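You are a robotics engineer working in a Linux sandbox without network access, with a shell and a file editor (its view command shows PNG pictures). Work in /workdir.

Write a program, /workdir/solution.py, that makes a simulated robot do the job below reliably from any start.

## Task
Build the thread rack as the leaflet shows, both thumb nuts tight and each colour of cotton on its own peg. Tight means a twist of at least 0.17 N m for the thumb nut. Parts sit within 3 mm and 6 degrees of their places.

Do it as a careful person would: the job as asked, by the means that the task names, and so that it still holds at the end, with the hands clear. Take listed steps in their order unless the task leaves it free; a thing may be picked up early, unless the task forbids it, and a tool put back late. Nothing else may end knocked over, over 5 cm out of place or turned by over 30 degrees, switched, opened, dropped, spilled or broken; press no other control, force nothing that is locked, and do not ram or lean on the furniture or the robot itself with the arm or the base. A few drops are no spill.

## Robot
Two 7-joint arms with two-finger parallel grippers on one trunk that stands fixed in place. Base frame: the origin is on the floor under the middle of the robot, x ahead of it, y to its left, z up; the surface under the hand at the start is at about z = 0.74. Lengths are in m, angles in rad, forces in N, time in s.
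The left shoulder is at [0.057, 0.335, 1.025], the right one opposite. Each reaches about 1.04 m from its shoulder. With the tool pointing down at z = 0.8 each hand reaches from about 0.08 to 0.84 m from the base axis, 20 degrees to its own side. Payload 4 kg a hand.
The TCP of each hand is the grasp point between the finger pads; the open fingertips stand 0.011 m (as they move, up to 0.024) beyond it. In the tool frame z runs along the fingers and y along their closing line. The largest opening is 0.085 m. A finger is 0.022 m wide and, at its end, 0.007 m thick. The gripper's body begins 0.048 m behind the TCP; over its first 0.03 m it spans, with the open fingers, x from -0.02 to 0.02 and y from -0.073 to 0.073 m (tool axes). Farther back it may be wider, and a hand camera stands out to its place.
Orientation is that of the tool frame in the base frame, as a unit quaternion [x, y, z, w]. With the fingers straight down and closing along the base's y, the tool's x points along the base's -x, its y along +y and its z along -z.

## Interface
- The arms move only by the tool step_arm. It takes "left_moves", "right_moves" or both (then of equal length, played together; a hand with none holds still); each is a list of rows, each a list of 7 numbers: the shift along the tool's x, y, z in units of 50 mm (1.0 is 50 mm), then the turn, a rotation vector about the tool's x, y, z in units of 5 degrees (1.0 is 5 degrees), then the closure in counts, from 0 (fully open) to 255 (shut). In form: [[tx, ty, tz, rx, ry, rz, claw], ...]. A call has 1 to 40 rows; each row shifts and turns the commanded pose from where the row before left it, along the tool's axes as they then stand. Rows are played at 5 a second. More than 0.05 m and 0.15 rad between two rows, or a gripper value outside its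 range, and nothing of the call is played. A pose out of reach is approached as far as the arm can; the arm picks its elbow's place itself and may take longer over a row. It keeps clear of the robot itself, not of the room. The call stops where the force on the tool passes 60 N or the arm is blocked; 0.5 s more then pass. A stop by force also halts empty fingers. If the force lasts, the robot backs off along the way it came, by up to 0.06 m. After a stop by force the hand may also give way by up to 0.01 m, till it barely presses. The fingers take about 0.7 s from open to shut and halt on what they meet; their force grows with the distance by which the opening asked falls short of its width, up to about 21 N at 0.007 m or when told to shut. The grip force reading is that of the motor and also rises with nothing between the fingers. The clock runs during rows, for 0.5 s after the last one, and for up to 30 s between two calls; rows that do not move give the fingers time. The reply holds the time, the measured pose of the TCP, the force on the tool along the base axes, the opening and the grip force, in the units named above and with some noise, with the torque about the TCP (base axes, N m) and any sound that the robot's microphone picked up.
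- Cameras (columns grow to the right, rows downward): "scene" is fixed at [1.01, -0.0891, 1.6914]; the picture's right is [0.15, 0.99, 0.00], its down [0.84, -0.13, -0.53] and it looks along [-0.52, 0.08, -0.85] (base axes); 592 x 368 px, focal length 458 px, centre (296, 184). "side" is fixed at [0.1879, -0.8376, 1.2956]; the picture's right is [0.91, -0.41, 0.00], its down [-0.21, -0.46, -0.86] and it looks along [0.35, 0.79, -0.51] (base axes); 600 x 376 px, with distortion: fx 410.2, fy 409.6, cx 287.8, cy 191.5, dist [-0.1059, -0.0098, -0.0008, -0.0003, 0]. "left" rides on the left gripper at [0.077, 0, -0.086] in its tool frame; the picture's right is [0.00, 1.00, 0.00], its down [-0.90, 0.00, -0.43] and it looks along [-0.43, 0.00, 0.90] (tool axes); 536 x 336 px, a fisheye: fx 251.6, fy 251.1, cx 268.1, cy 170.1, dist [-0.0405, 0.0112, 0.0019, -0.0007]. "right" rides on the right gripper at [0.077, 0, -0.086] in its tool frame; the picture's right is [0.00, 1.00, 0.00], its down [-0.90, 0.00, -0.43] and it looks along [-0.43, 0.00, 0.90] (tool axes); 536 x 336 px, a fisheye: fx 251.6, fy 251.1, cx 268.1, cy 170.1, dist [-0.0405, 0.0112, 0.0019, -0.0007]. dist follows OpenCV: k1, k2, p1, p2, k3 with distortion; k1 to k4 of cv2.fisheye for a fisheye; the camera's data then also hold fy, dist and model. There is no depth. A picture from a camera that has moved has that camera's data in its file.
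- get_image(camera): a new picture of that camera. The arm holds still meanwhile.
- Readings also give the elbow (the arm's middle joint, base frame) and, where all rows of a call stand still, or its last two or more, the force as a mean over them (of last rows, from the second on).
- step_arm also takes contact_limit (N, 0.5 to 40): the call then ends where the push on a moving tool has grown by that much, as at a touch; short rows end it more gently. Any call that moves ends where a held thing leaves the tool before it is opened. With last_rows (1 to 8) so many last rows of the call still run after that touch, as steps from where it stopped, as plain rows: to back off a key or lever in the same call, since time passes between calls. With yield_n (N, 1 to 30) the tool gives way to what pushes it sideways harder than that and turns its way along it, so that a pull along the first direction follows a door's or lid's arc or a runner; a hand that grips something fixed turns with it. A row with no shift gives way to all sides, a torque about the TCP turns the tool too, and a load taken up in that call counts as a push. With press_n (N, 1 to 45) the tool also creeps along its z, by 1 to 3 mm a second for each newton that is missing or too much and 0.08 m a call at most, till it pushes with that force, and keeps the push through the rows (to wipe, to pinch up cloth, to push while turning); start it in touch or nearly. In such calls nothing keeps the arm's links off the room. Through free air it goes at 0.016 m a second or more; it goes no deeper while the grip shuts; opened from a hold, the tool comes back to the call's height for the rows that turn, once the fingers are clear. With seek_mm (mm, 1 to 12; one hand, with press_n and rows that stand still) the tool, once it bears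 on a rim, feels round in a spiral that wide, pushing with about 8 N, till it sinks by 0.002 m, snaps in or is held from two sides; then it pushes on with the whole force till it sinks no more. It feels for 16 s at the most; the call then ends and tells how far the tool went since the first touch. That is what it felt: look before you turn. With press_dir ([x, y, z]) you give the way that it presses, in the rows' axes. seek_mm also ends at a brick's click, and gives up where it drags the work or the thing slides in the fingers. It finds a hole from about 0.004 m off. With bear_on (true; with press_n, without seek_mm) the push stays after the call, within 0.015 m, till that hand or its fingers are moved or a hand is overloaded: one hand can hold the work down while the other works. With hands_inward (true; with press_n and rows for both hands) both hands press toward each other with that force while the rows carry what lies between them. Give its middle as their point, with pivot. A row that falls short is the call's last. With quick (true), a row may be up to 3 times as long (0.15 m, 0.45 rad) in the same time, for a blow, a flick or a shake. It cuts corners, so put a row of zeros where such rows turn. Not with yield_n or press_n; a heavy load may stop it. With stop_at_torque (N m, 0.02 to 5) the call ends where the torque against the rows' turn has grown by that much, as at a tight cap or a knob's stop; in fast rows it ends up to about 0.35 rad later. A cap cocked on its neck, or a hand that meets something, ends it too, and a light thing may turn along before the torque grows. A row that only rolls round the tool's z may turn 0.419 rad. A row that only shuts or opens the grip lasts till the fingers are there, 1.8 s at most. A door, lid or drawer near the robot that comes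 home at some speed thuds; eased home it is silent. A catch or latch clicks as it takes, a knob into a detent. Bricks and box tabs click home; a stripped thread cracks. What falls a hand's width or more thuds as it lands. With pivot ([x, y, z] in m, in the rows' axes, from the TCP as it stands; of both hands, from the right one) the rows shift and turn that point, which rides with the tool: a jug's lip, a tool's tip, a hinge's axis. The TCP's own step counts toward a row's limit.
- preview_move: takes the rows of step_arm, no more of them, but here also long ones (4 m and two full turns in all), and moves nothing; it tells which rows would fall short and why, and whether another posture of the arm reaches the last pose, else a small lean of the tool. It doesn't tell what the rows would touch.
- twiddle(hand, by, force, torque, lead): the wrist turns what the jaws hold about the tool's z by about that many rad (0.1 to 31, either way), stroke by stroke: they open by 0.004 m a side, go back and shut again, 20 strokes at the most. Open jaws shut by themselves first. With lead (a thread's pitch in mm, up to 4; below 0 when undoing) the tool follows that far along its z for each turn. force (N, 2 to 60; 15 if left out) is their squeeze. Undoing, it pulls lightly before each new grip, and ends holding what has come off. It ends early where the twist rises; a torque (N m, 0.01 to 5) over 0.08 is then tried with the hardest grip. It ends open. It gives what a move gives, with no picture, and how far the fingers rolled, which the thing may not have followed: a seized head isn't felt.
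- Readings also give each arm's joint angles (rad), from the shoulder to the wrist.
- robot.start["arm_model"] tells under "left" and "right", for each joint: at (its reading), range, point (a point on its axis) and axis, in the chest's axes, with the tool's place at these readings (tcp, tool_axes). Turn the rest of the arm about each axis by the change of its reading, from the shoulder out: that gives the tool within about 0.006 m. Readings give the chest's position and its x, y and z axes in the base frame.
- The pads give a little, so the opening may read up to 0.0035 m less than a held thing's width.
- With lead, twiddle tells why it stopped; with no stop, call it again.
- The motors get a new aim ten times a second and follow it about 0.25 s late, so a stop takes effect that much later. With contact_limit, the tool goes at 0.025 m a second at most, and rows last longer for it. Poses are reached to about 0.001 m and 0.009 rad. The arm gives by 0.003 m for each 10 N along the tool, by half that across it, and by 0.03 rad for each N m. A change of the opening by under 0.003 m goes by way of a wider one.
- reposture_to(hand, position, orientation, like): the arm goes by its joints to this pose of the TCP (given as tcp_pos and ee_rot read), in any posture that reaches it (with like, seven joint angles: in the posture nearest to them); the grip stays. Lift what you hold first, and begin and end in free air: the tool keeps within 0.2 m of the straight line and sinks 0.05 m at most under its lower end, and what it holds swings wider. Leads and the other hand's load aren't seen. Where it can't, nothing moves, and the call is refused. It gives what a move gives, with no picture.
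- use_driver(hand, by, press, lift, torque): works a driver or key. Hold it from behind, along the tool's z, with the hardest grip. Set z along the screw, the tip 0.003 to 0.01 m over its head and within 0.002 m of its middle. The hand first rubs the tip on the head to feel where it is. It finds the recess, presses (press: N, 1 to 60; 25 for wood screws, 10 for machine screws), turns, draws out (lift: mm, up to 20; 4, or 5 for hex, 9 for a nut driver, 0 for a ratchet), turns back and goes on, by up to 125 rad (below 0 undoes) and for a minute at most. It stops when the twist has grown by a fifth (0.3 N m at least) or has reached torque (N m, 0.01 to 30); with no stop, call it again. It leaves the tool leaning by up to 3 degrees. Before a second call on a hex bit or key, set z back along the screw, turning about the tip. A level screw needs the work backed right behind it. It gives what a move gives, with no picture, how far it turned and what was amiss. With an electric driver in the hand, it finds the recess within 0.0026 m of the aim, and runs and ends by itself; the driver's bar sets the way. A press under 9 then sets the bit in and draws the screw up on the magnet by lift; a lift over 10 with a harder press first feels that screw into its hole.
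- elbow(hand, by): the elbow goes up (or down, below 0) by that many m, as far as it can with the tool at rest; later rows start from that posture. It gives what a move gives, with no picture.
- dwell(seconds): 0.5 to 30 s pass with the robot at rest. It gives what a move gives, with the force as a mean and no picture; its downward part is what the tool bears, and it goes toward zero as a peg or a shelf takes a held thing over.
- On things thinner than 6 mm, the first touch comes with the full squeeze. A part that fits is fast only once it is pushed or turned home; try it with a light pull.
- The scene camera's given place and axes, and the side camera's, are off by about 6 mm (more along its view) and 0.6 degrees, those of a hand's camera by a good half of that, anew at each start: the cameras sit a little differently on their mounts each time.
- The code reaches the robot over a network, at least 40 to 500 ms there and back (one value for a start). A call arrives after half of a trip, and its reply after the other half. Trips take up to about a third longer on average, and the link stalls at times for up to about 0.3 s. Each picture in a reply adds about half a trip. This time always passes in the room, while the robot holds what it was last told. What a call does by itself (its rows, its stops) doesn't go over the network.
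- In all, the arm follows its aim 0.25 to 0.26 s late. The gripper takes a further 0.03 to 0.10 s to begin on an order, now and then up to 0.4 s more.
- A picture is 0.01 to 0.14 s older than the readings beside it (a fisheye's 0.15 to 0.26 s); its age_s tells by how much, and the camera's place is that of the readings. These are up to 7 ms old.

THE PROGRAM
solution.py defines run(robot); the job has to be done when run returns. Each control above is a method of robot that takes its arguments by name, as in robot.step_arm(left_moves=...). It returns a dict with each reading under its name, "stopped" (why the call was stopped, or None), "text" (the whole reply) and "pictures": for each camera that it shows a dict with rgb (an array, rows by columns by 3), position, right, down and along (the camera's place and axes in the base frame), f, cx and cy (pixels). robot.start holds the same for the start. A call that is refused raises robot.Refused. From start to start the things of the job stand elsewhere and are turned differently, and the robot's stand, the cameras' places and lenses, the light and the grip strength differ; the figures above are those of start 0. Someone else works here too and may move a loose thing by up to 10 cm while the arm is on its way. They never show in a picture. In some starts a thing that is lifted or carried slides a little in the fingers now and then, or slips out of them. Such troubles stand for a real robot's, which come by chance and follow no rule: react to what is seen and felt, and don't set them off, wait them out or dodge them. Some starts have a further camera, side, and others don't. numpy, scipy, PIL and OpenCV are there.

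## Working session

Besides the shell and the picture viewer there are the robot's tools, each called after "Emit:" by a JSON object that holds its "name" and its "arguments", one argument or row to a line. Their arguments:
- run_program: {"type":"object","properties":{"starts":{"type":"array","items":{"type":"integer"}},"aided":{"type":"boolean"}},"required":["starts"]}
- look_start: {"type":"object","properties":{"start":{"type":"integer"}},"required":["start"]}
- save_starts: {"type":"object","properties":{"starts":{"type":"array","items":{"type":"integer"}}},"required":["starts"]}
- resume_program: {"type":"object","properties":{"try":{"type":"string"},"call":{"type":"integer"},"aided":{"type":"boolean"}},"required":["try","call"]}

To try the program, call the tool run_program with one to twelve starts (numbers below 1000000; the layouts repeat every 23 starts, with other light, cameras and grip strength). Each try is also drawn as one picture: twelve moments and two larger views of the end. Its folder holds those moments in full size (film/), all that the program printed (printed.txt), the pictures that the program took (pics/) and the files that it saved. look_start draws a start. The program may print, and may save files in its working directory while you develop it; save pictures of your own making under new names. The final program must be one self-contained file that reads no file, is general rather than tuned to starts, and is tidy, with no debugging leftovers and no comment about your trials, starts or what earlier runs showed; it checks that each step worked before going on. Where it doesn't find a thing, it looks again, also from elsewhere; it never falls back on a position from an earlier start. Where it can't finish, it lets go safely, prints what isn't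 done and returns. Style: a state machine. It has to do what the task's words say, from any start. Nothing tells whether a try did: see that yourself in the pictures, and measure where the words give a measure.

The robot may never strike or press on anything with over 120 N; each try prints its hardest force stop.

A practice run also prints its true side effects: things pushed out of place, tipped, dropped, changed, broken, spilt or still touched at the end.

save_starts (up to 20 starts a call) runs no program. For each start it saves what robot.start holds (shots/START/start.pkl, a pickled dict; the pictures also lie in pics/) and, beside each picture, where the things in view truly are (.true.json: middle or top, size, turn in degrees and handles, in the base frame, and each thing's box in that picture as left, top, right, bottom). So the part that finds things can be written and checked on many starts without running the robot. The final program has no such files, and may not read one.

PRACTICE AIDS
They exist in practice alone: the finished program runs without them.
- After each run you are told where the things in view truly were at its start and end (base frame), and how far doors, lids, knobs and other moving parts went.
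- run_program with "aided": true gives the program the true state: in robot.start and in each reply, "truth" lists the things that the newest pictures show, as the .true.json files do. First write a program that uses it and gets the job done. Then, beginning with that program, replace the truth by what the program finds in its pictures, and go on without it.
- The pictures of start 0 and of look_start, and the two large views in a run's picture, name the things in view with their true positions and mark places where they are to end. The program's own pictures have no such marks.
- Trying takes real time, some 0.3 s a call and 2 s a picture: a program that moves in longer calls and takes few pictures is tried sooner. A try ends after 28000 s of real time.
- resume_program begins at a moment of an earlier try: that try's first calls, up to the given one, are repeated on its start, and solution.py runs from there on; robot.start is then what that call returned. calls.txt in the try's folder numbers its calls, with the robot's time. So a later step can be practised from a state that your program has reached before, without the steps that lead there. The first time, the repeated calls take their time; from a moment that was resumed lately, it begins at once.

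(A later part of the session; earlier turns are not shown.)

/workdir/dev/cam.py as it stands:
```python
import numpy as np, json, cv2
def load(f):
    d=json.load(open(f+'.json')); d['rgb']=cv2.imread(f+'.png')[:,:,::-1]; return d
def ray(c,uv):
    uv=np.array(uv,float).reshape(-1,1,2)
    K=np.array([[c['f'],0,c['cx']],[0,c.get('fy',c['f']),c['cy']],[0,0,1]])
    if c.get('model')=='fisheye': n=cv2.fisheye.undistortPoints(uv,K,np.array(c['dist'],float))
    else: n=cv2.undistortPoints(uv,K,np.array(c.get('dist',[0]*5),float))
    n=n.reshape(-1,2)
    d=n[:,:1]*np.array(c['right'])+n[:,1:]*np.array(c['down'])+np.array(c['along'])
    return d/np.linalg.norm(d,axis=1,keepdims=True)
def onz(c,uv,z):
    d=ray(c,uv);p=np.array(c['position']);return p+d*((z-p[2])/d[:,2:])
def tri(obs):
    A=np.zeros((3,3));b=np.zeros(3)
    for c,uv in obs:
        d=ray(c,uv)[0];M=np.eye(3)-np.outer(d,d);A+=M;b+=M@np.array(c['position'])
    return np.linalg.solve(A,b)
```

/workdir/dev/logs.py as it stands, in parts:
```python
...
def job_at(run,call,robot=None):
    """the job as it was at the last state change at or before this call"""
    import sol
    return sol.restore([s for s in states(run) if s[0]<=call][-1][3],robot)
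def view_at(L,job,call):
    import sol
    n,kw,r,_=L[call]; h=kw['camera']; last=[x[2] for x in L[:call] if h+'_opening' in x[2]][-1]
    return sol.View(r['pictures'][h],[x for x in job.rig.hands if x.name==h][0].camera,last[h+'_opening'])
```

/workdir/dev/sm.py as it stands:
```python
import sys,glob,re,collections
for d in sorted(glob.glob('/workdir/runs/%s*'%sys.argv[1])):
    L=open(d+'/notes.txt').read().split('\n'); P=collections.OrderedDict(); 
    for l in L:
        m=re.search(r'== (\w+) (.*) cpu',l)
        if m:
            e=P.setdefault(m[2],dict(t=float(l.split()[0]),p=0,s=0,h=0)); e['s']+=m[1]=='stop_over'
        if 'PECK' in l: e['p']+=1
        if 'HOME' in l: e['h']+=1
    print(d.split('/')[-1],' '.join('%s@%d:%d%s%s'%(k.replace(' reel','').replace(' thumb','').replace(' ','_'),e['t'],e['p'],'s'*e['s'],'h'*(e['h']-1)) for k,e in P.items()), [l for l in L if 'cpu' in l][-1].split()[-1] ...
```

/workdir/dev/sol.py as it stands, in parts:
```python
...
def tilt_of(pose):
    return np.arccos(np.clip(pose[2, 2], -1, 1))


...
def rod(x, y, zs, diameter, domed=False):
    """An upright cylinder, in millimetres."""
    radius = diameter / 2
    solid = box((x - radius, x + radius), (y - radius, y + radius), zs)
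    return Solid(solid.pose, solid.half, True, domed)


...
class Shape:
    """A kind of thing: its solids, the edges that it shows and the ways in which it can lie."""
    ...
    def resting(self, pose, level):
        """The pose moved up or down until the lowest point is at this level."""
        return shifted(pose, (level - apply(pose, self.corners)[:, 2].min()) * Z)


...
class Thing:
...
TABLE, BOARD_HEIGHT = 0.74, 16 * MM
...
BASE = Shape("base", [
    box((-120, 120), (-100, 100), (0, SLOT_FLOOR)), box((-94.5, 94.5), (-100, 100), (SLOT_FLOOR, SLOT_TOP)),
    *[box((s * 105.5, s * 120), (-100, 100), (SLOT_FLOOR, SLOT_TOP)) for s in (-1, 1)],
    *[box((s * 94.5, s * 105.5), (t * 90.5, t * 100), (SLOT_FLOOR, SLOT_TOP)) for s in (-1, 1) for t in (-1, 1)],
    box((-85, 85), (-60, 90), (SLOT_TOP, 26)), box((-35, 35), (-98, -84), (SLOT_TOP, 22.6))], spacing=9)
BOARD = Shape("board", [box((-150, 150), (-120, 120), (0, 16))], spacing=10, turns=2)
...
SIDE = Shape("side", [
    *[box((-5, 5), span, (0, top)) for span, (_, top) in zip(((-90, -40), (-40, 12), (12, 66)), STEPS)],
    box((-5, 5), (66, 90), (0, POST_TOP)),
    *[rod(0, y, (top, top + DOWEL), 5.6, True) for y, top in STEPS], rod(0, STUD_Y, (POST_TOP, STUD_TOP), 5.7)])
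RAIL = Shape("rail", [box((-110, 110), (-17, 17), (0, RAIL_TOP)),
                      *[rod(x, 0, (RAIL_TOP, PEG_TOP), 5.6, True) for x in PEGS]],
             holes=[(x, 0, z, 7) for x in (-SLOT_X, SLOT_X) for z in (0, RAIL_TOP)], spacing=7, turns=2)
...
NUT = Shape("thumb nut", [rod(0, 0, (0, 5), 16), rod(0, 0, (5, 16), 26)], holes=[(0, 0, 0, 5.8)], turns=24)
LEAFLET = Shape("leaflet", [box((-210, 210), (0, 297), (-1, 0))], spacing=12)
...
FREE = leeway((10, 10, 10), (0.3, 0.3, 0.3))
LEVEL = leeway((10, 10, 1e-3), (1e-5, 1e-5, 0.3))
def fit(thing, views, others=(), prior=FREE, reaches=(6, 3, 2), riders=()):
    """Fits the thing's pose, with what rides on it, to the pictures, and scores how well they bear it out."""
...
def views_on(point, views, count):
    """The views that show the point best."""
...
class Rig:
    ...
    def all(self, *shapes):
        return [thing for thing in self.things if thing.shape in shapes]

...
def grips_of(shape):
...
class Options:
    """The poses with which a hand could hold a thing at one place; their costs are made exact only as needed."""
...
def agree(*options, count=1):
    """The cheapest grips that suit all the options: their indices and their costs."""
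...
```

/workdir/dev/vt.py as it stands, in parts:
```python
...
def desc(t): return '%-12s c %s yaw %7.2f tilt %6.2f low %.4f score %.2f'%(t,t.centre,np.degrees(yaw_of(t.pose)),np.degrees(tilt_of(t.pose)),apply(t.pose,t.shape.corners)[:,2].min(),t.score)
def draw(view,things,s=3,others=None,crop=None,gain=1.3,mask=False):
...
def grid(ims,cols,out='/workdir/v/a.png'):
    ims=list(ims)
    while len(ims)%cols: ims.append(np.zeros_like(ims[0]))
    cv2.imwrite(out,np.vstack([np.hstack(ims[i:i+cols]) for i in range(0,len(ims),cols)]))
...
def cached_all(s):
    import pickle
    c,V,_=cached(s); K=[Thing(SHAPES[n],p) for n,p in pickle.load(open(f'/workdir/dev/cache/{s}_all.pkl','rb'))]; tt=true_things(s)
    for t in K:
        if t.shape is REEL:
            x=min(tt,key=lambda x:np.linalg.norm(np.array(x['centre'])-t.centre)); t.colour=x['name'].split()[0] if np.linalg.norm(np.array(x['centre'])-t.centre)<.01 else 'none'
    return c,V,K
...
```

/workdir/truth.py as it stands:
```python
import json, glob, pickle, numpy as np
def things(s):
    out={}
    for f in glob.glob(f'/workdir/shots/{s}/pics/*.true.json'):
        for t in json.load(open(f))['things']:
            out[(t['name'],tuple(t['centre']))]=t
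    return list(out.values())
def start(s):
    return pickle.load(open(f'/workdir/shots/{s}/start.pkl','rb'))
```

```bash
cd /workdir && ls runs | tail -12; for s in 3 0 1 7; do echo == $s; cat runs/017_start$s/printed.txt | head -20; done; python3 dev/sm.py 017; grep -n "found\|plan\|==" runs/017_start3/notes.txt | cut -c1-260 | head -70
```

```text
013_start7
013_start8
014_start0
014_start1
014_start3
014_start7
015_start7
016_start7
017_start0
017_start1
017_start3
017_start7
== 3
top rail: no way was found to carry the top rail
top rail: no way was found to carry the top rail
top rail: no way was found to carry the top rail
top rail: no way was found to carry the top rail
top rail: no way was found to carry the top rail
top rail: no way was found to carry the top rail
top rail: no way was found to carry the top rail
top rail: no way was found to carry the top rail
top rail: no way was found to carry the top rail
Not done: top rail, white reel, grey reel, brown reel, black reel, green reel, teal reel, blue reel, purple reel, red reel, orange reel, yellow reel, pink reel, tie bar, left thumb nut, right thumb nut
== 0
yellow reel: the yellow reel cannot go into its place as it is held
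yellow reel: the yellow reel is not where it was
pink reel: the pink reel does not sit in its place
left thumb nut: the thumb nut does not sit in its place
left thumb nut: there is no free way for the left hand
left thumb nut: there is nowhere to set the thumb nut down
left thumb nut: there is nowhere to set the thumb nut down
left thumb nut: there is nowhere to set the thumb nut down
left thumb nut: there is nowhere to set the thumb nut down
left thumb nut: there is nowhere to set the thumb nut down
left thumb nut: there is nowhere to set the thumb nut down
left thumb nut: there is nowhere to set the thumb nut down
Not done: left thumb nut, right thumb nut
== 1
left thumb nut: the thumb nut is not where it was
left thumb nut: the thumb nut does not sit in its place
right thumb nut: no right thumb nut is in sight
right thumb nut: no right thumb nut is in sight
right thumb nut: no right thumb nut is in sight
right thumb nut: no right thumb nut is in sight
right thumb nut: no right thumb nut is in sight
right thumb nut: no right thumb nut is in sight
right thumb nut: no right thumb nut is in sight
right thumb nut: no right thumb nut is in sight
right thumb nut: no right thumb nut is in sight
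Not done: right thumb nut
== 7
middle rail: the rail is not where it was
left thumb nut: the left thumb nut turns without getting tight
left thumb nut: the left thumb nut turns without getting tight
left thumb nut: the left thumb nut turns without getting tight
left thumb nut: the left thumb nut turns without getting tight
left thumb nut: the left thumb nut turns without getting tight
left thumb nut: the left thumb nut turns without getting tight
left thumb nut: the left thumb nut turns without getting tight
left thumb nut: the left thumb nut turns without getting tight
left thumb nut: the left thumb nut turns without getting tight
Not done: left thumb nut, right thumb nut
017_start0 base@0:0 left_side@215:2 right_side@287:2 bottom_rail@329:2 middle_rail@393:2 top_rail@431:2 white@471:1 grey@509:1hh brown@552:1hhh black@613:1 green@649:1 teal@690:7 blue@766:1 purple@801:2 red@843:1 orange@882:2 yellow@927:6 pink@1038:7h tie_bar@1281:2 left_nut@1358:1 125cpu
017_start1 base@0:0 left_side@171:2s right_side@258:2s bottom_rail@333:2 middle_rail@390:2 top_rail@421:2 white@451:1 grey@478:1 brown@504:1 black@532:1h green@567:1 teal@599:1 blue@629:1 purple@660:1 red@697:1 orange@726:2 yellow@762:1 pink@792:2 tie_bar@825:2 left_nut@877:2 right_nut@1611:0 144cpu
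017_start3 base@0:0 left_side@160:2 right_side@213:2 bottom_rail@249:2 middle_rail@298:2 top_rail@329:0 48cpu
017_start7 base@0:0 left_side@216:2 right_side@280:2 bottom_rail@327:2 middle_rail@389:2 top_rail@445:2 white@483:2 grey@526:1 brown@561:1 black@597:1 green@634:1hh teal@689:1 blue@725:1h purple@765:1 red@806:1 orange@842:1 yellow@880:1 pink@922:1 tie_bar@962:2 left_nut@1031:7 85cpu
1:   0.0 c0 p0 == unfold base cpu 1
2:  17.8 c4 p0 == look_round base cpu 1
3:  47.6 c26 p10 == survey base cpu 7
6: 160.9 c107 p50 found rail 3 [(0.86, [429, -602, 759], 0), (0.81, [360, -857, 774], 0), (0.76, [267, -805, 775], 0)]
7: 160.9 c107 p50 found tie bar 1 [(0.76, [450, -194, 761], 0)]
8: 160.9 c107 p50 found reel 12 [(0.7, [545, -442, 760], 0), (0.66, [579, -128, 760], 2), (0.66, [530, -260, 776], 0), (0.65, [210, -207, 761], 1), (0.64, [403, -120, 776], 0), (0.64, [357, -290, 776], 0), (0.62, [279, -133, 776], 0), (0.6, [575, -84, 760], 0)
9: 160.9 c107 p50 found thumb nut 2 [(0.64, [278, -180, 764], 0), (0.59, [549, -385, 749], 3)]
10: 160.9 c107 p50 == choose base cpu 21
11: 160.9 c107 p50 == plan left side cpu 21
12: 160.9 c107 p50 plan left side right 2.10 pitch 14.86 grip [-0.  23.2 82.4] from [ 496.9 -750.3  836.4] stop None
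13: 160.9 c107 p50 == pick left side cpu 22
19: 193.1 c115 p52 == place left side cpu 22
33: 208.7 c127 p57 == check left side cpu 23
37: 213.9 c131 p58 == choose left side cpu 23
38: 213.9 c131 p58 == plan right side cpu 23
39: 213.9 c131 p58 plan right side right 1.81 pitch 0.17 grip [  0.   78.  150.7] from [ 440.1 -750.8  836.3] stop None
40: 213.9 c131 p58 == pick right side cpu 23
45: 228.1 c138 p60 == place right side cpu 23
59: 245.0 c150 p65 == check right side cpu 24
63: 249.8 c154 p66 == choose right side cpu 24
64: 249.8 c154 p66 == inspect bottom rail cpu 24
70: 266.7 c166 p72 == choose bottom rail cpu 24
71: 266.7 c166 p72 == plan bottom rail cpu 24
72: 266.7 c166 p72 plan bottom rail right 2.33 pitch 0.00 grip [44.  -0.  23.5] from [ 360.3 -857.3  775. ] stop None
73: 266.7 c166 p72 == pick bottom rail cpu 25
78: 277.6 c172 p74 == place bottom rail cpu 25
102: 294.6 c184 p79 == check bottom rail cpu 26
108: 298.7 c187 p80 == choose bottom rail cpu 26
109: 298.7 c187 p80 == plan middle rail cpu 26
110: 298.7 c187 p80 plan middle rail right 2.33 pitch 0.00 grip [ 0.  -0.  27.5] from [ 267.9 -805.2  775. ] stop None
111: 298.7 c187 p80 == pick middle rail cpu 26
116: 309.0 c193 p82 == place middle rail cpu 26
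140: 325.8 c205 p87 == check middle rail cpu 27
146: 329.5 c208 p88 == choose middle rail cpu 27
147: 329.5 c208 p88 == plan top rail cpu 27
148: 329.5 c208 p88 == search_all top rail cpu 28
165: 385.0 c264 p116 == choose top rail cpu 30
166: 385.0 c264 p116 == plan top rail cpu 30
167: 385.0 c264 p116 == search_all top rail cpu 30
184: 445.3 c320 p144 == choose top rail cpu 32
185: 445.3 c320 p144 == plan top rail cpu 32
186: 445.3 c320 p144 == search_all top rail cpu 33
203: 502.4 c376 p172 == choose top rail cpu 35
204: 502.4 c376 p172 == plan top rail cpu 35
205: 502.4 c376 p172 == search_all top rail cpu 35
222: 563.4 c432 p200 == choose top rail cpu 37
223: 563.4 c432 p200 == plan top rail cpu 37
224: 563.4 c432 p200 == search_all top rail cpu 38
241: 624.5 c488 p228 == choose top rail cpu 40
242: 624.5 c488 p228 == plan top rail cpu 40
243: 624.5 c488 p228 == search_all top rail cpu 40
260: 682.5 c544 p256 == choose top rail cpu 42
261: 682.5 c544 p256 == plan top rail cpu 42
262: 682.5 c544 p256 == search_all top rail cpu 43
279: 744.4 c600 p284 == choose top rail cpu 45
280: 744.4 c600 p284 == plan top rail cpu 45
281: 744.4 c600 p284 == search_all top rail cpu 46
297: 806.0 c656 p312 == choose top rail cpu 48
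298: 806.0 c656 p312 == plan top rail cpu 48
299: 806.0 c656 p312 == finish top rail cpu 48
```

```bash
cd /workdir && cat dev/q16.py; cat dev/vt.py; cat dev/rt.py; python3 dev/rt.py 017; nproc; free -m
```

```text
from fake import *
def setup(s):
    c,V,K=cached_all(s); rig=fake_rig(s); rig.things=K
    for h in rig.hands: h.reposture(h.stance(1.35*np.sign(h.shoulder[1]),.36,1.15))
    rig.area=area_round(np.vstack([apply(t.pose,t.shape.corners) for t in rig.all(BASE,BOARD)]),.05)
    rig.ground=Delaunay([t.centre[:2] for t in K]); return rig
if __name__=='__main__':
  t0=time.time(); print([(s.name,len(grips_of(s).costs)) for s in (REEL,NUT,RAIL,BAR,SIDE)],time.time()-t0)
  for s in map(int,sys.argv[1:]):
    rig=setup(s); S=leaflet_steps(); S[0].part=rig.all(BASE)[0]; out=[]; T0=time.time()
    for st in S[1:]:
        for k in range(4):
            t0=time.time(); m=plan(rig,[t for t in rig.all(st.shape) if not t.placed and t.colour==st.colour],st.goal)
            if m is None: out.append(st.name+' NONE'); break
            out.append('%s %s %.1f p%.0f%s%s'%(st.name.replace(' reel',''),m.hand.name[0],m.cost,np.degrees(np.pi-tilt_of(m.grasp)),' (%.1fs)'%(time.time()-t0) if time.time()-t0>1 else '','' if m.stop is None else ' via%s t%.0f'%(m.stop[:3,3].round(2),np.degrees(tilt_of(m.stop)))))
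            if m.stop is None: m.thing.pose=st.goal; m.thing.placed=True; st.part=m.thing; break
            m.thing.pose=m.stop
        if st.part is None: st.part=Thing(st.shape,st.goal)
    print(s,'%.0fs'%(time.time()-T0),' | '.join(out))
import sys,glob,json,time; sys.path.insert(0,'/workdir/dev'); sys.path.insert(0,'/workdir')
from sol import *
import sol
from cam import load
from truth import things as true_things
np.set_printoptions(precision=4,suppress=True,linewidth=200)
def from_truth(t):
    n=t['name']; sh=BASE if 'base' in n else SIDE if 'side' in n else BAR if 'bar' in n else REEL
    p=level_frame([*t['centre'][:2],t['foot_top_z'][0]],np.radians(t['yaw']))
    return Thing(sh,p,colour=n.split()[0] if sh is REEL else '')
def desc(t): return '%-12s c %s yaw %7.2f tilt %6.2f low %.4f score %.2f'%(t,t.centre,np.degrees(yaw_of(t.pose)),np.degrees(tilt_of(t.pose)),apply(t.pose,t.shape.corners)[:,2].min(),t.score)
def draw(view,things,s=3,others=None,crop=None,gain=1.3,mask=False):
    im=np.clip(view.rgb[...,::-1]*float(gain),0,255).astype(np.uint8)
    if mask: im[view.free==0]=im[view.free==0]//2+np.uint8([60,0,0])
    im=cv2.resize(im,None,fx=s,fy=s,interpolation=cv2.INTER_CUBIC)
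    for t in things:
        for tr in traces_of(t,[view],things if others is None else others,2):
            for p,q in zip((tr.pixels+0.5)*s-0.5,np.max(tr.strength*np.exp(-.5*(tr.offsets/.8)**2),axis=1)):
                cv2.circle(im,(int(p[0]*16),int(p[1]*16)),int(16*max(1,s/3)),(0,255,0) if q>0.4 else (0,0,255),-1,cv2.LINE_AA,4)
    if crop is not None:
        c,r=crop; uv=(view.project(np.array(c))+0.5)*s; r=int(r*s); im=cv2.getRectSubPix(im,(2*r,2*r),tuple(float(x) for x in uv))
    return im
def grid(ims,cols,out='/workdir/v/a.png'):
    ims=list(ims)
    while len(ims)%cols: ims.append(np.zeros_like(ims[0]))
    cv2.imwrite(out,np.vstack([np.hstack(ims[i:i+cols]) for i in range(0,len(ims),cols)]))
def edge_report(pairs,others,minn=8):
    from collections import defaultdict
    D=defaultdict(list)
    for t,views in pairs:
      for tr in traces_of(t,views,others,4):
        loc=apply(inverse(t.pose),tr.points)/MM; pull=tr.pull@t.pose[:3,:3]*MM
        k=np.argmax(tr.strength*np.exp(-.5*(tr.offsets/2.5)**2),1); i=np.arange(len(k)); off=tr.offsets[i,k]; st=tr.strength[i,k]
        E=t.shape.edges
        for p,g,o,s in zip(loc,pull,off,st):
            j=np.argmin(np.linalg.norm(E[:,:3]/MM-p,axis=1))
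            if s<0.4 or np.linalg.norm(E[j,:3]/MM-p)>0.01: continue
            ax=np.argmax(np.abs(E[j,3:6]))
            if abs(E[j,3+ax])<0.9999: continue
            D[tuple('*' if a==ax else round(float(p[a]),1) for a in range(3))].append((*g,o))
    for key in sorted(D,key=str):
        A=np.array(D[key])
        if len(A)<minn: continue
        w=np.ones(len(A))
        for it in range(8):
            x=np.linalg.solve((A[:,:3].T*w)@A[:,:3]+np.eye(3)*0.3,(A[:,:3].T*w)@A[:,3]); r=A[:,3]-A[:,:3]@x; w=1/(1+(r/0.5)**2)
        print(key,len(A),x.round(2),round(float(np.median(abs(r))),2))
SHAPES={s.name:s for s in (SLOTTED,PINS,BASE,BOARD,LEAFLET,SIDE,RAIL,BAR,REEL,NUT)}
def cached(s):
    import pickle
    c,V,F=pickle.load(open(f'/workdir/dev/cache/{s}.pkl','rb')); return c,V,[Thing(SHAPES[n],p) for n,p in F]
def ortho(V,pose,xs,ys,pitch=0.001,power=12):
    a=np.arange(*xs,pitch); b=np.arange(*ys,pitch)[::-1]; A,B=np.meshgrid(a,b); P=apply(pose,np.dstack([A,B,0*A])); tot=0; W=0
    for v in V:
        uv=v.project(P); e=v.pose[:3,3]; d=np.linalg.norm(P-e,axis=-1); w=(np.abs((e-pose[:3,3])@pose[:3,2])/d*0.3/d)**power*v.sample(uv,v.free)
        tot=tot+w[...,None]*v.sample(uv); W=W+w
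    return np.clip(1.25*tot/(W[...,None]+1e-30),0,255).astype(np.uint8)[...,::-1].copy()
def cached_all(s):
    import pickle
    c,V,_=cached(s); K=[Thing(SHAPES[n],p) for n,p in pickle.load(open(f'/workdir/dev/cache/{s}_all.pkl','rb'))]; tt=true_things(s)
    for t in K:
        if t.shape is REEL:
            x=min(tt,key=lambda x:np.linalg.norm(np.array(x['centre'])-t.centre)); t.colour=x['name'].split()[0] if np.linalg.norm(np.array(x['centre'])-t.centre)<.01 else 'none'
    return c,V,K
def round_report(pairs,minn=10):
    from collections import defaultdict
    D=defaultdict(list)
    for t,views,others in pairs:
      sh=t.shape; rods=[(s.pose[0,3]/MM,s.pose[1,3]/MM) for s in sh.solids if s.round]+([(-100,0),(100,0)] if sh in (RAIL,BAR) else [])
      for tr in traces_of(t,views,others,3):
        loc=apply(inverse(t.pose),tr.points)/MM; pull=tr.pull@t.pose[:3,:3]*MM
        k=np.argmax(tr.strength*np.exp(-.5*(tr.offsets/1.5)**2),1); i=np.arange(len(k)); off=tr.offsets[i,k]; st=tr.strength[i,k]
        for p,g,o,s in zip(loc,pull,off,st):
            c=min(rods,key=lambda c:np.hypot(p[0]-c[0],p[1]-c[1])); d=np.r_[p[:2]-c,0]; r=np.linalg.norm(d)
            if s<0.5 or r>(14 if sh.turns==24 else 4): continue
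            rim=np.linalg.norm(sh.edges[:,:3]/MM-p,axis=1).min()<0.01
            D[(round(c[0],1),round(c[1],1),round(2*r,1),round(p[2],1) if rim else -1)].append((2*0.5*g@d/r,g[0],g[1],g[2],o))
    for key in sorted(D):
        A=np.array(D[key])
        if len(A)<minn: continue
        w=np.ones(len(A))
        for it in range(8):
            x=np.linalg.solve((A[:,:4].T*w)@A[:,:4]+np.eye(4)*0.3,(A[:,:4].T*w)@A[:,4]); r=A[:,4]-A[:,:4]@x; w=1/(1+(r/0.5)**2)
        print('  ',tuple(map(float,key)),len(A),'d_dia %.2f dx %.2f dy %.2f dz %.2f'%(2*x[0],*x[1:]),round(float(np.median(abs(r))),2))
import sys,glob,pickle,numpy as np
for d in sorted(glob.glob('/workdir/runs/%s*'%sys.argv[1])):
    f=open(d+'/log.pkl','rb'); R=[]; t=0
    while True:
        try: n,kw,r,dt=pickle.load(f)
        except EOFError: break
        t=r.get('time_s',t); R.append((t,dt*(n=='get_image'),dt*(n!='get_image'),n=='get_image'))
    R=np.array(R,float); print(d[-10:],'real %.0f'%R[:,1:3].sum(),'pics %d %.0f'%(R[:,3].sum(),R[:,1].sum()),'| move real/sim per 200s:',' '.join('%.1f'%(R[(R[:,0]>a)&(R[:,0]<=a+200),2].sum()/200) for a in range(int(R[0,0]),int(t),200)))
017_start0 real 2163 pics 316 573 | move real/sim per 200s: 0.6 0.8 1.0 1.4 1.4 1.2 1.1 0.5
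017_start1 real 4290 pics 500 715 | move real/sim per 200s: 0.6 1.0 1.2 1.5 1.2 2.2 4.0 3.4 1.0 0.8 0.9 0.0
017_start3 real 1105 pics 312 449 | move real/sim per 200s: 0.7 1.0 0.8 0.8 0.1
017_start7 real 10327 pics 365 667 | move real/sim per 200s: 0.6 0.8 1.0 1.2 1.5 2.2 2.5 2.8 2.5 3.1 3.1 4.0 2.7 3.0 3.6 2.9 3.0 2.8 2.1 2.5 0.3
2
               total        used        free      shared  buff/cache   available
Mem:            3984         307        2980          13         925        3676
Swap:              0           0           0
```

```bash
cd /workdir/dev && cat > a1.py <<'E'
from vt import *; from logs import *
L=log('017_start3'); 
class R: start=L[0][2]
job=job_at('017_start3',208,R); rig=job.rig
for t in rig.things:
    if t.shape in (RAIL,BOARD,BASE,SIDE,LEAFLET): print(desc(t),t.placed)
t=[t for t in rig.all(RAIL) if not t.placed][0]
for h in rig.hands:
    o=Options(h,t,t.pose,grips_of(RAIL)); print(h.name,np.isfinite(o.awkward).sum(),np.isfinite(o.cost).sum(),agree(o,count=5))
    o=Options(h,t,job.step.goal,grips_of(RAIL)); print(h.name,np.isfinite(o.awkward).sum(),np.isfinite(o.cost).sum(),agree(o,count=5))
V=[view_at(L,job,c) for c in range(27,108) if L[c][0]=='get_image']
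vs=views_on(t.centre,V,4)
grid([draw(v,rig.things,2,crop=(t.centre,130)) for v in vs],2)
E
python3 a1.py
```

```text
leaflet      c [ 0.7189 -0.438   0.8769] yaw  -77.38 tilt  59.64 low 0.7482 score 0.79 False
base         c [ 0.3475 -0.4519  0.753 ] yaw -171.35 tilt   0.00 low 0.7400 score 0.61 True
board        c [ 0.3949 -0.1948  0.748 ] yaw    0.06 tilt   0.00 low 0.7400 score 0.60 False
board        c [ 0.3724 -0.7513  0.748 ] yaw    0.54 tilt   0.00 low 0.7400 score 0.56 False
rail         c [ 0.4293 -0.602   0.759 ] yaw -179.00 tilt   0.00 low 0.7400 score 0.86 False
side         c [ 0.4466 -0.4364  0.8425] yaw -171.03 tilt   0.48 low 0.7519 score 0.62 True
side         c [ 0.2492 -0.4669  0.8425] yaw -171.62 tilt   0.27 low 0.7519 score 0.46 True
rail         c [ 0.3373 -0.3855  0.8013] yaw -171.14 tilt   0.43 low 0.7820 score 0.81 True
rail         c [ 0.3454 -0.4381  0.8291] yaw -171.26 tilt   0.11 low 0.8099 score 0.80 True
left 0 0 (array([], dtype=int64), array([], dtype=float64))
left 0 0 (array([], dtype=int64), array([], dtype=float64))
right 494 0 (array([], dtype=int64), array([], dtype=float64))
right 304 304 (array([17, 16, 12, 11, 15]), array([1.1638, 1.229 , 1.3849, 1.4435, 1.4626]))
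```

View /workdir/v/a.png

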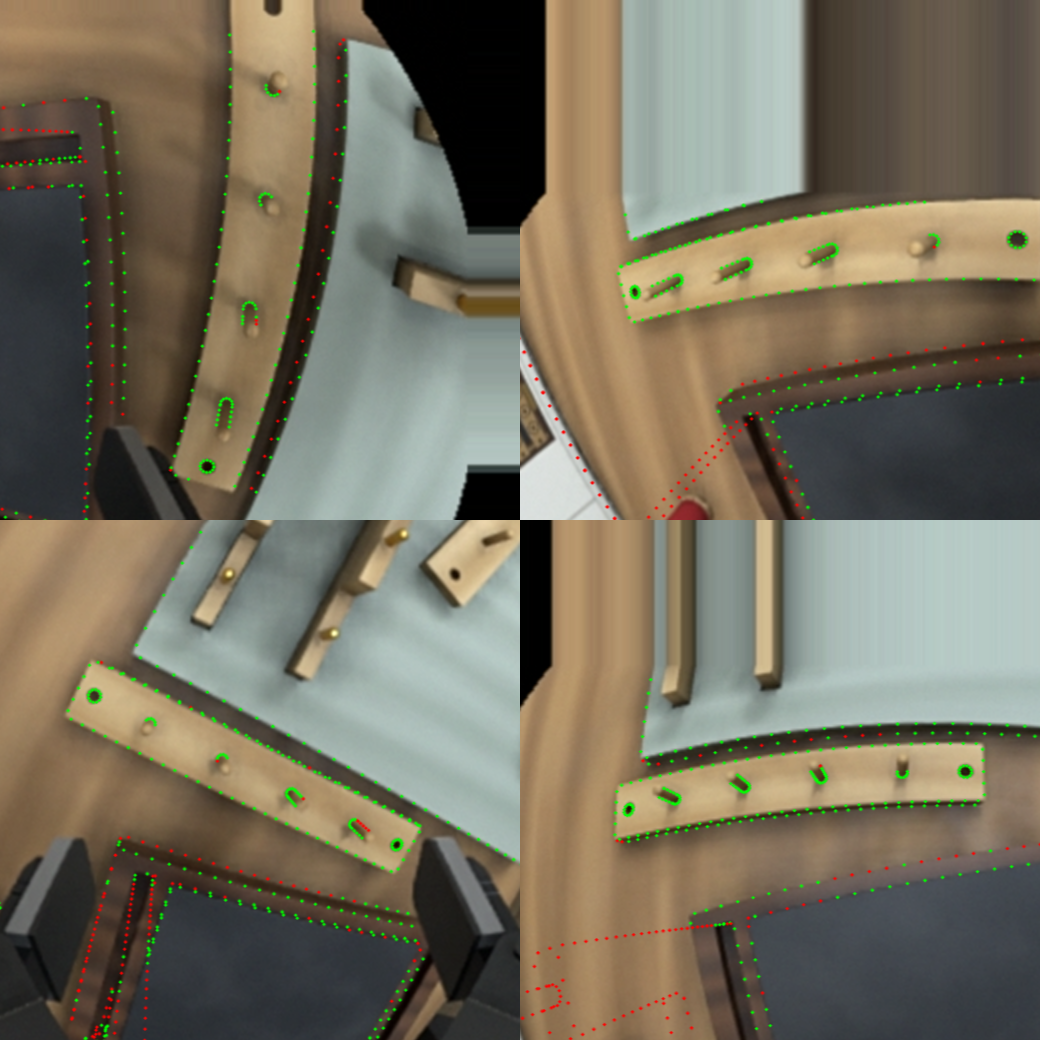

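```bash
cd /workdir/dev && cat r6.py; cat > a2.py <<'E'
from vt import *
ims=[]
for s in (5,4):
    c,V,K=cached_all(s)
    for t in K:
        if t.shape is NUT and tilt_of(t.pose)>1:
            print(s,desc(t))
            vs=views_on(t.centre,V,6)
            ims+=[draw(v,[],8,crop=(t.centre,20)) for v in vs]
grid(ims,4)
E
python3 a2.py
```

```text
from vt import *
from logs import *
import pickle
P=[]
for run,c0,c1 in (('017_start7',509,512),('017_start0',668,682),('017_start1',636,641)):
    L=log(run); job=job_at(run,c0)
    V=[view_at(L,job,c) for c in range(20,c1) if L[c][0]=='get_image']
    for n in job.rig.all(NUT):
        vs=views_on(n.centre,V,14); print(run,desc(n),[round(np.linalg.norm(v.pose[:3,3]-n.centre),2) for v in vs])
        if tilt_of(n.pose)<.01: P.append((n,vs,[o for o in job.rig.things if o is not n and not o.placed]))
    del L,V
def mk(a,b,D,C): return Shape("nut",[rod(0,0,(0,a),C),rod(0,0,(a,b),D)],holes=[(0,0,0,5.8)],turns=24)
def ev(p):
    sh=mk(*p); return np.mean([fit(Thing(sh,n.pose),vs,o,LEVEL,(3,2,2)).score for n,vs,o in P])
np.set_printoptions(precision=3)
p=[5,16,26,16]
for it in range(2):
    for k,steps in ((2,(24.5,25,25.5,26,26.5)),(1,(14,15,16,17,18,19)),(0,(3,4,5,6,7,8)),(3,(12,14,16,18))):
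        sc=np.array([ev(p[:k]+[s]+p[k+1:]) for s in steps]); p[k]=steps[int(np.argmax(sc))]; print(k,sc,p)
sh=mk(*p); ims=[]
for n,vs,o in P[:4]:
    t=fit(Thing(sh,n.pose),vs,o,LEVEL,(3,2,2))
    for v in sorted(vs,key=lambda v:unit(v.pose[:3,3]-n.centre)[2])[:3]+vs[:2]: ims.append(draw(v,[t],s=8,crop=(t.centre,22),gain=1.4))
grid(ims,5)
5 thumb nut    c [0.571  0.4728 0.748 ] yaw -179.96 tilt 180.00 low 0.7400 score 0.00
4 thumb nut    c [ 0.537  -0.0138  0.7555] yaw -170.31 tilt 130.99 low 0.7407 score 0.00
```

View /workdir/v/a.png

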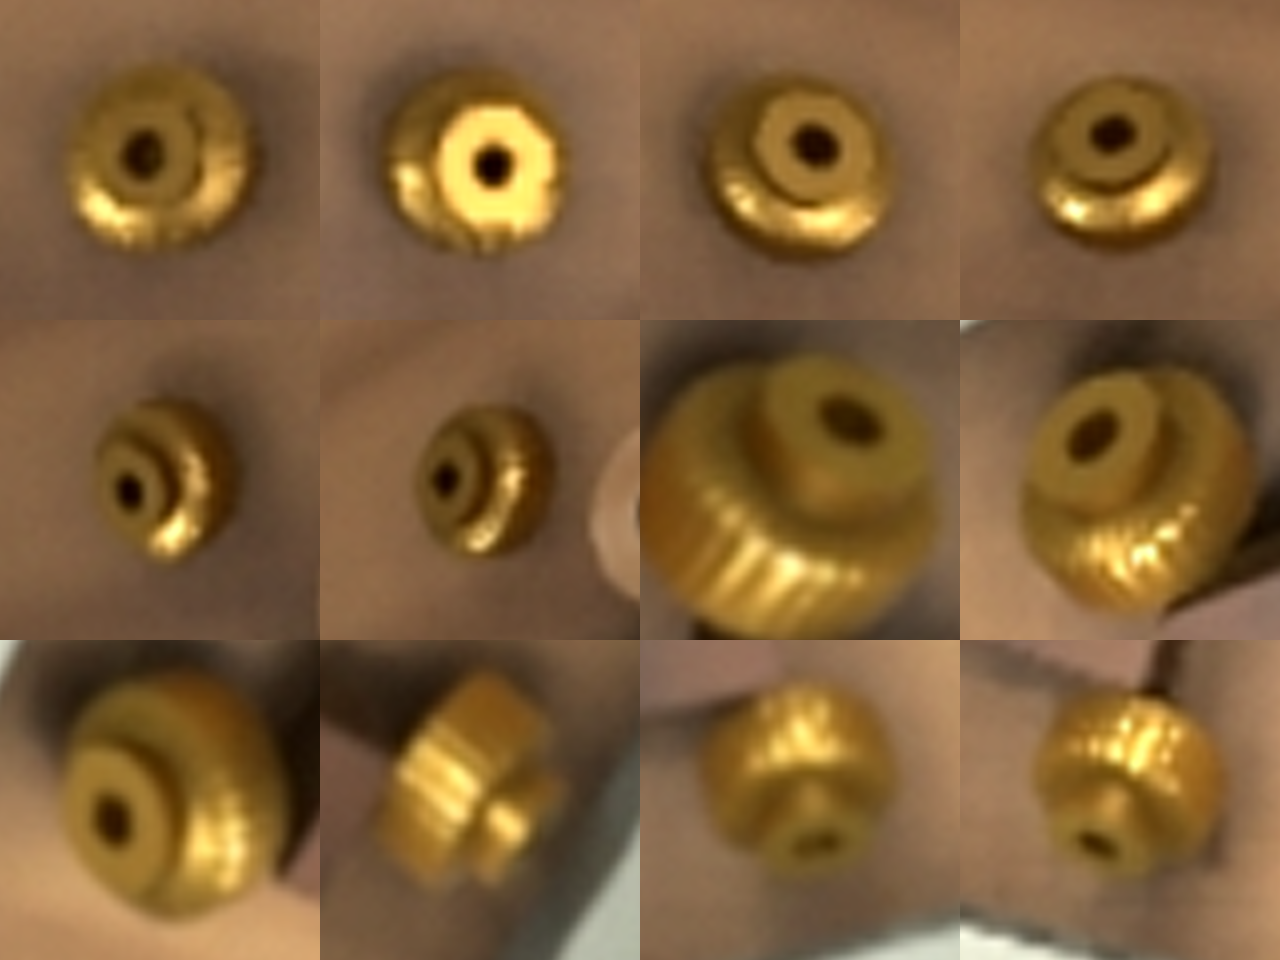

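```bash
cd /workdir/dev && cat > a3.py <<'E'
from vt import *
P=[]
for s in (5,4):
    c,V,K=cached_all(s)
    for t in K:
        if t.shape is NUT and tilt_of(t.pose)>1:
            P.append((t,views_on(t.centre,V,12),[o for o in K if o is not t]))
def mk(a,b,D,C): return Shape("nut",[rod(0,0,(0,a),C),rod(0,0,(a,b),D)],holes=[(0,0,0,5.8)],turns=24)
def f(sh,n,vs,o):
    if tilt_of(n.pose)>3: return fit(Thing(sh,sh.resting(n.pose,TABLE)),vs,o,LEVEL,(3,2,2))
    return fit(Thing(sh,n.pose),vs,o,FREE,(3,2,2))
def ev(p):
    sh=mk(*p); return [f(sh,*x).score for x in P]
np.set_printoptions(precision=3)
p=[7,17,26,16]
for it in range(2):
    for k,steps in ((1,(14,15,16,17,18,19)),(0,(4,5,6,7,8)),(3,(13,14,15,16,17)),(2,(24.5,25,25.5,26,26.5))):
        sc=np.array([ev(p[:k]+[s]+p[k+1:]) for s in steps]); p[k]=steps[int(np.argmax(sc.sum(1)))]; print(k,sc.T.ravel(),p)
sh=mk(*p); ims=[]
for x in P:
    t=f(sh,*x); print(desc(t))
    for v in x[1][:6]: ims.append(draw(v,[t],s=6,crop=(t.centre,24),gain=1.4))
grid(ims,4)
E
python3 a3.py
```

```text
1 [0.49  0.535 0.594 0.632 0.641 0.613 0.453 0.47  0.492 0.496 0.476 0.455] [7, 17, 26, 16]
0 [0.614 0.636 0.639 0.632 0.615 0.442 0.475 0.492 0.496 0.486] [6, 17, 26, 16]
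3 [0.597 0.628 0.643 0.639 0.613 0.434 0.455 0.483 0.492 0.481] [6, 17, 26, 16]
2 [0.609 0.626 0.636 0.639 0.637 0.476 0.486 0.489 0.492 0.485] [6, 17, 26, 16]
1 [0.503 0.559 0.61  0.639 0.633 0.596 0.455 0.477 0.494 0.492 0.471 0.452] [6, 17, 26, 16]
0 [0.614 0.636 0.639 0.632 0.615 0.442 0.475 0.492 0.496 0.486] [6, 17, 26, 16]
3 [0.597 0.628 0.643 0.639 0.613 0.434 0.455 0.483 0.492 0.481] [6, 17, 26, 16]
2 [0.609 0.626 0.636 0.639 0.637 0.476 0.486 0.489 0.492 0.485] [6, 17, 26, 16]
nut          c [0.571 0.473 0.749] yaw -179.96 tilt 180.00 low 0.7400 score 0.64
nut          c [ 0.537 -0.014  0.756] yaw -169.99 tilt 130.30 low 0.7404 score 0.49
```

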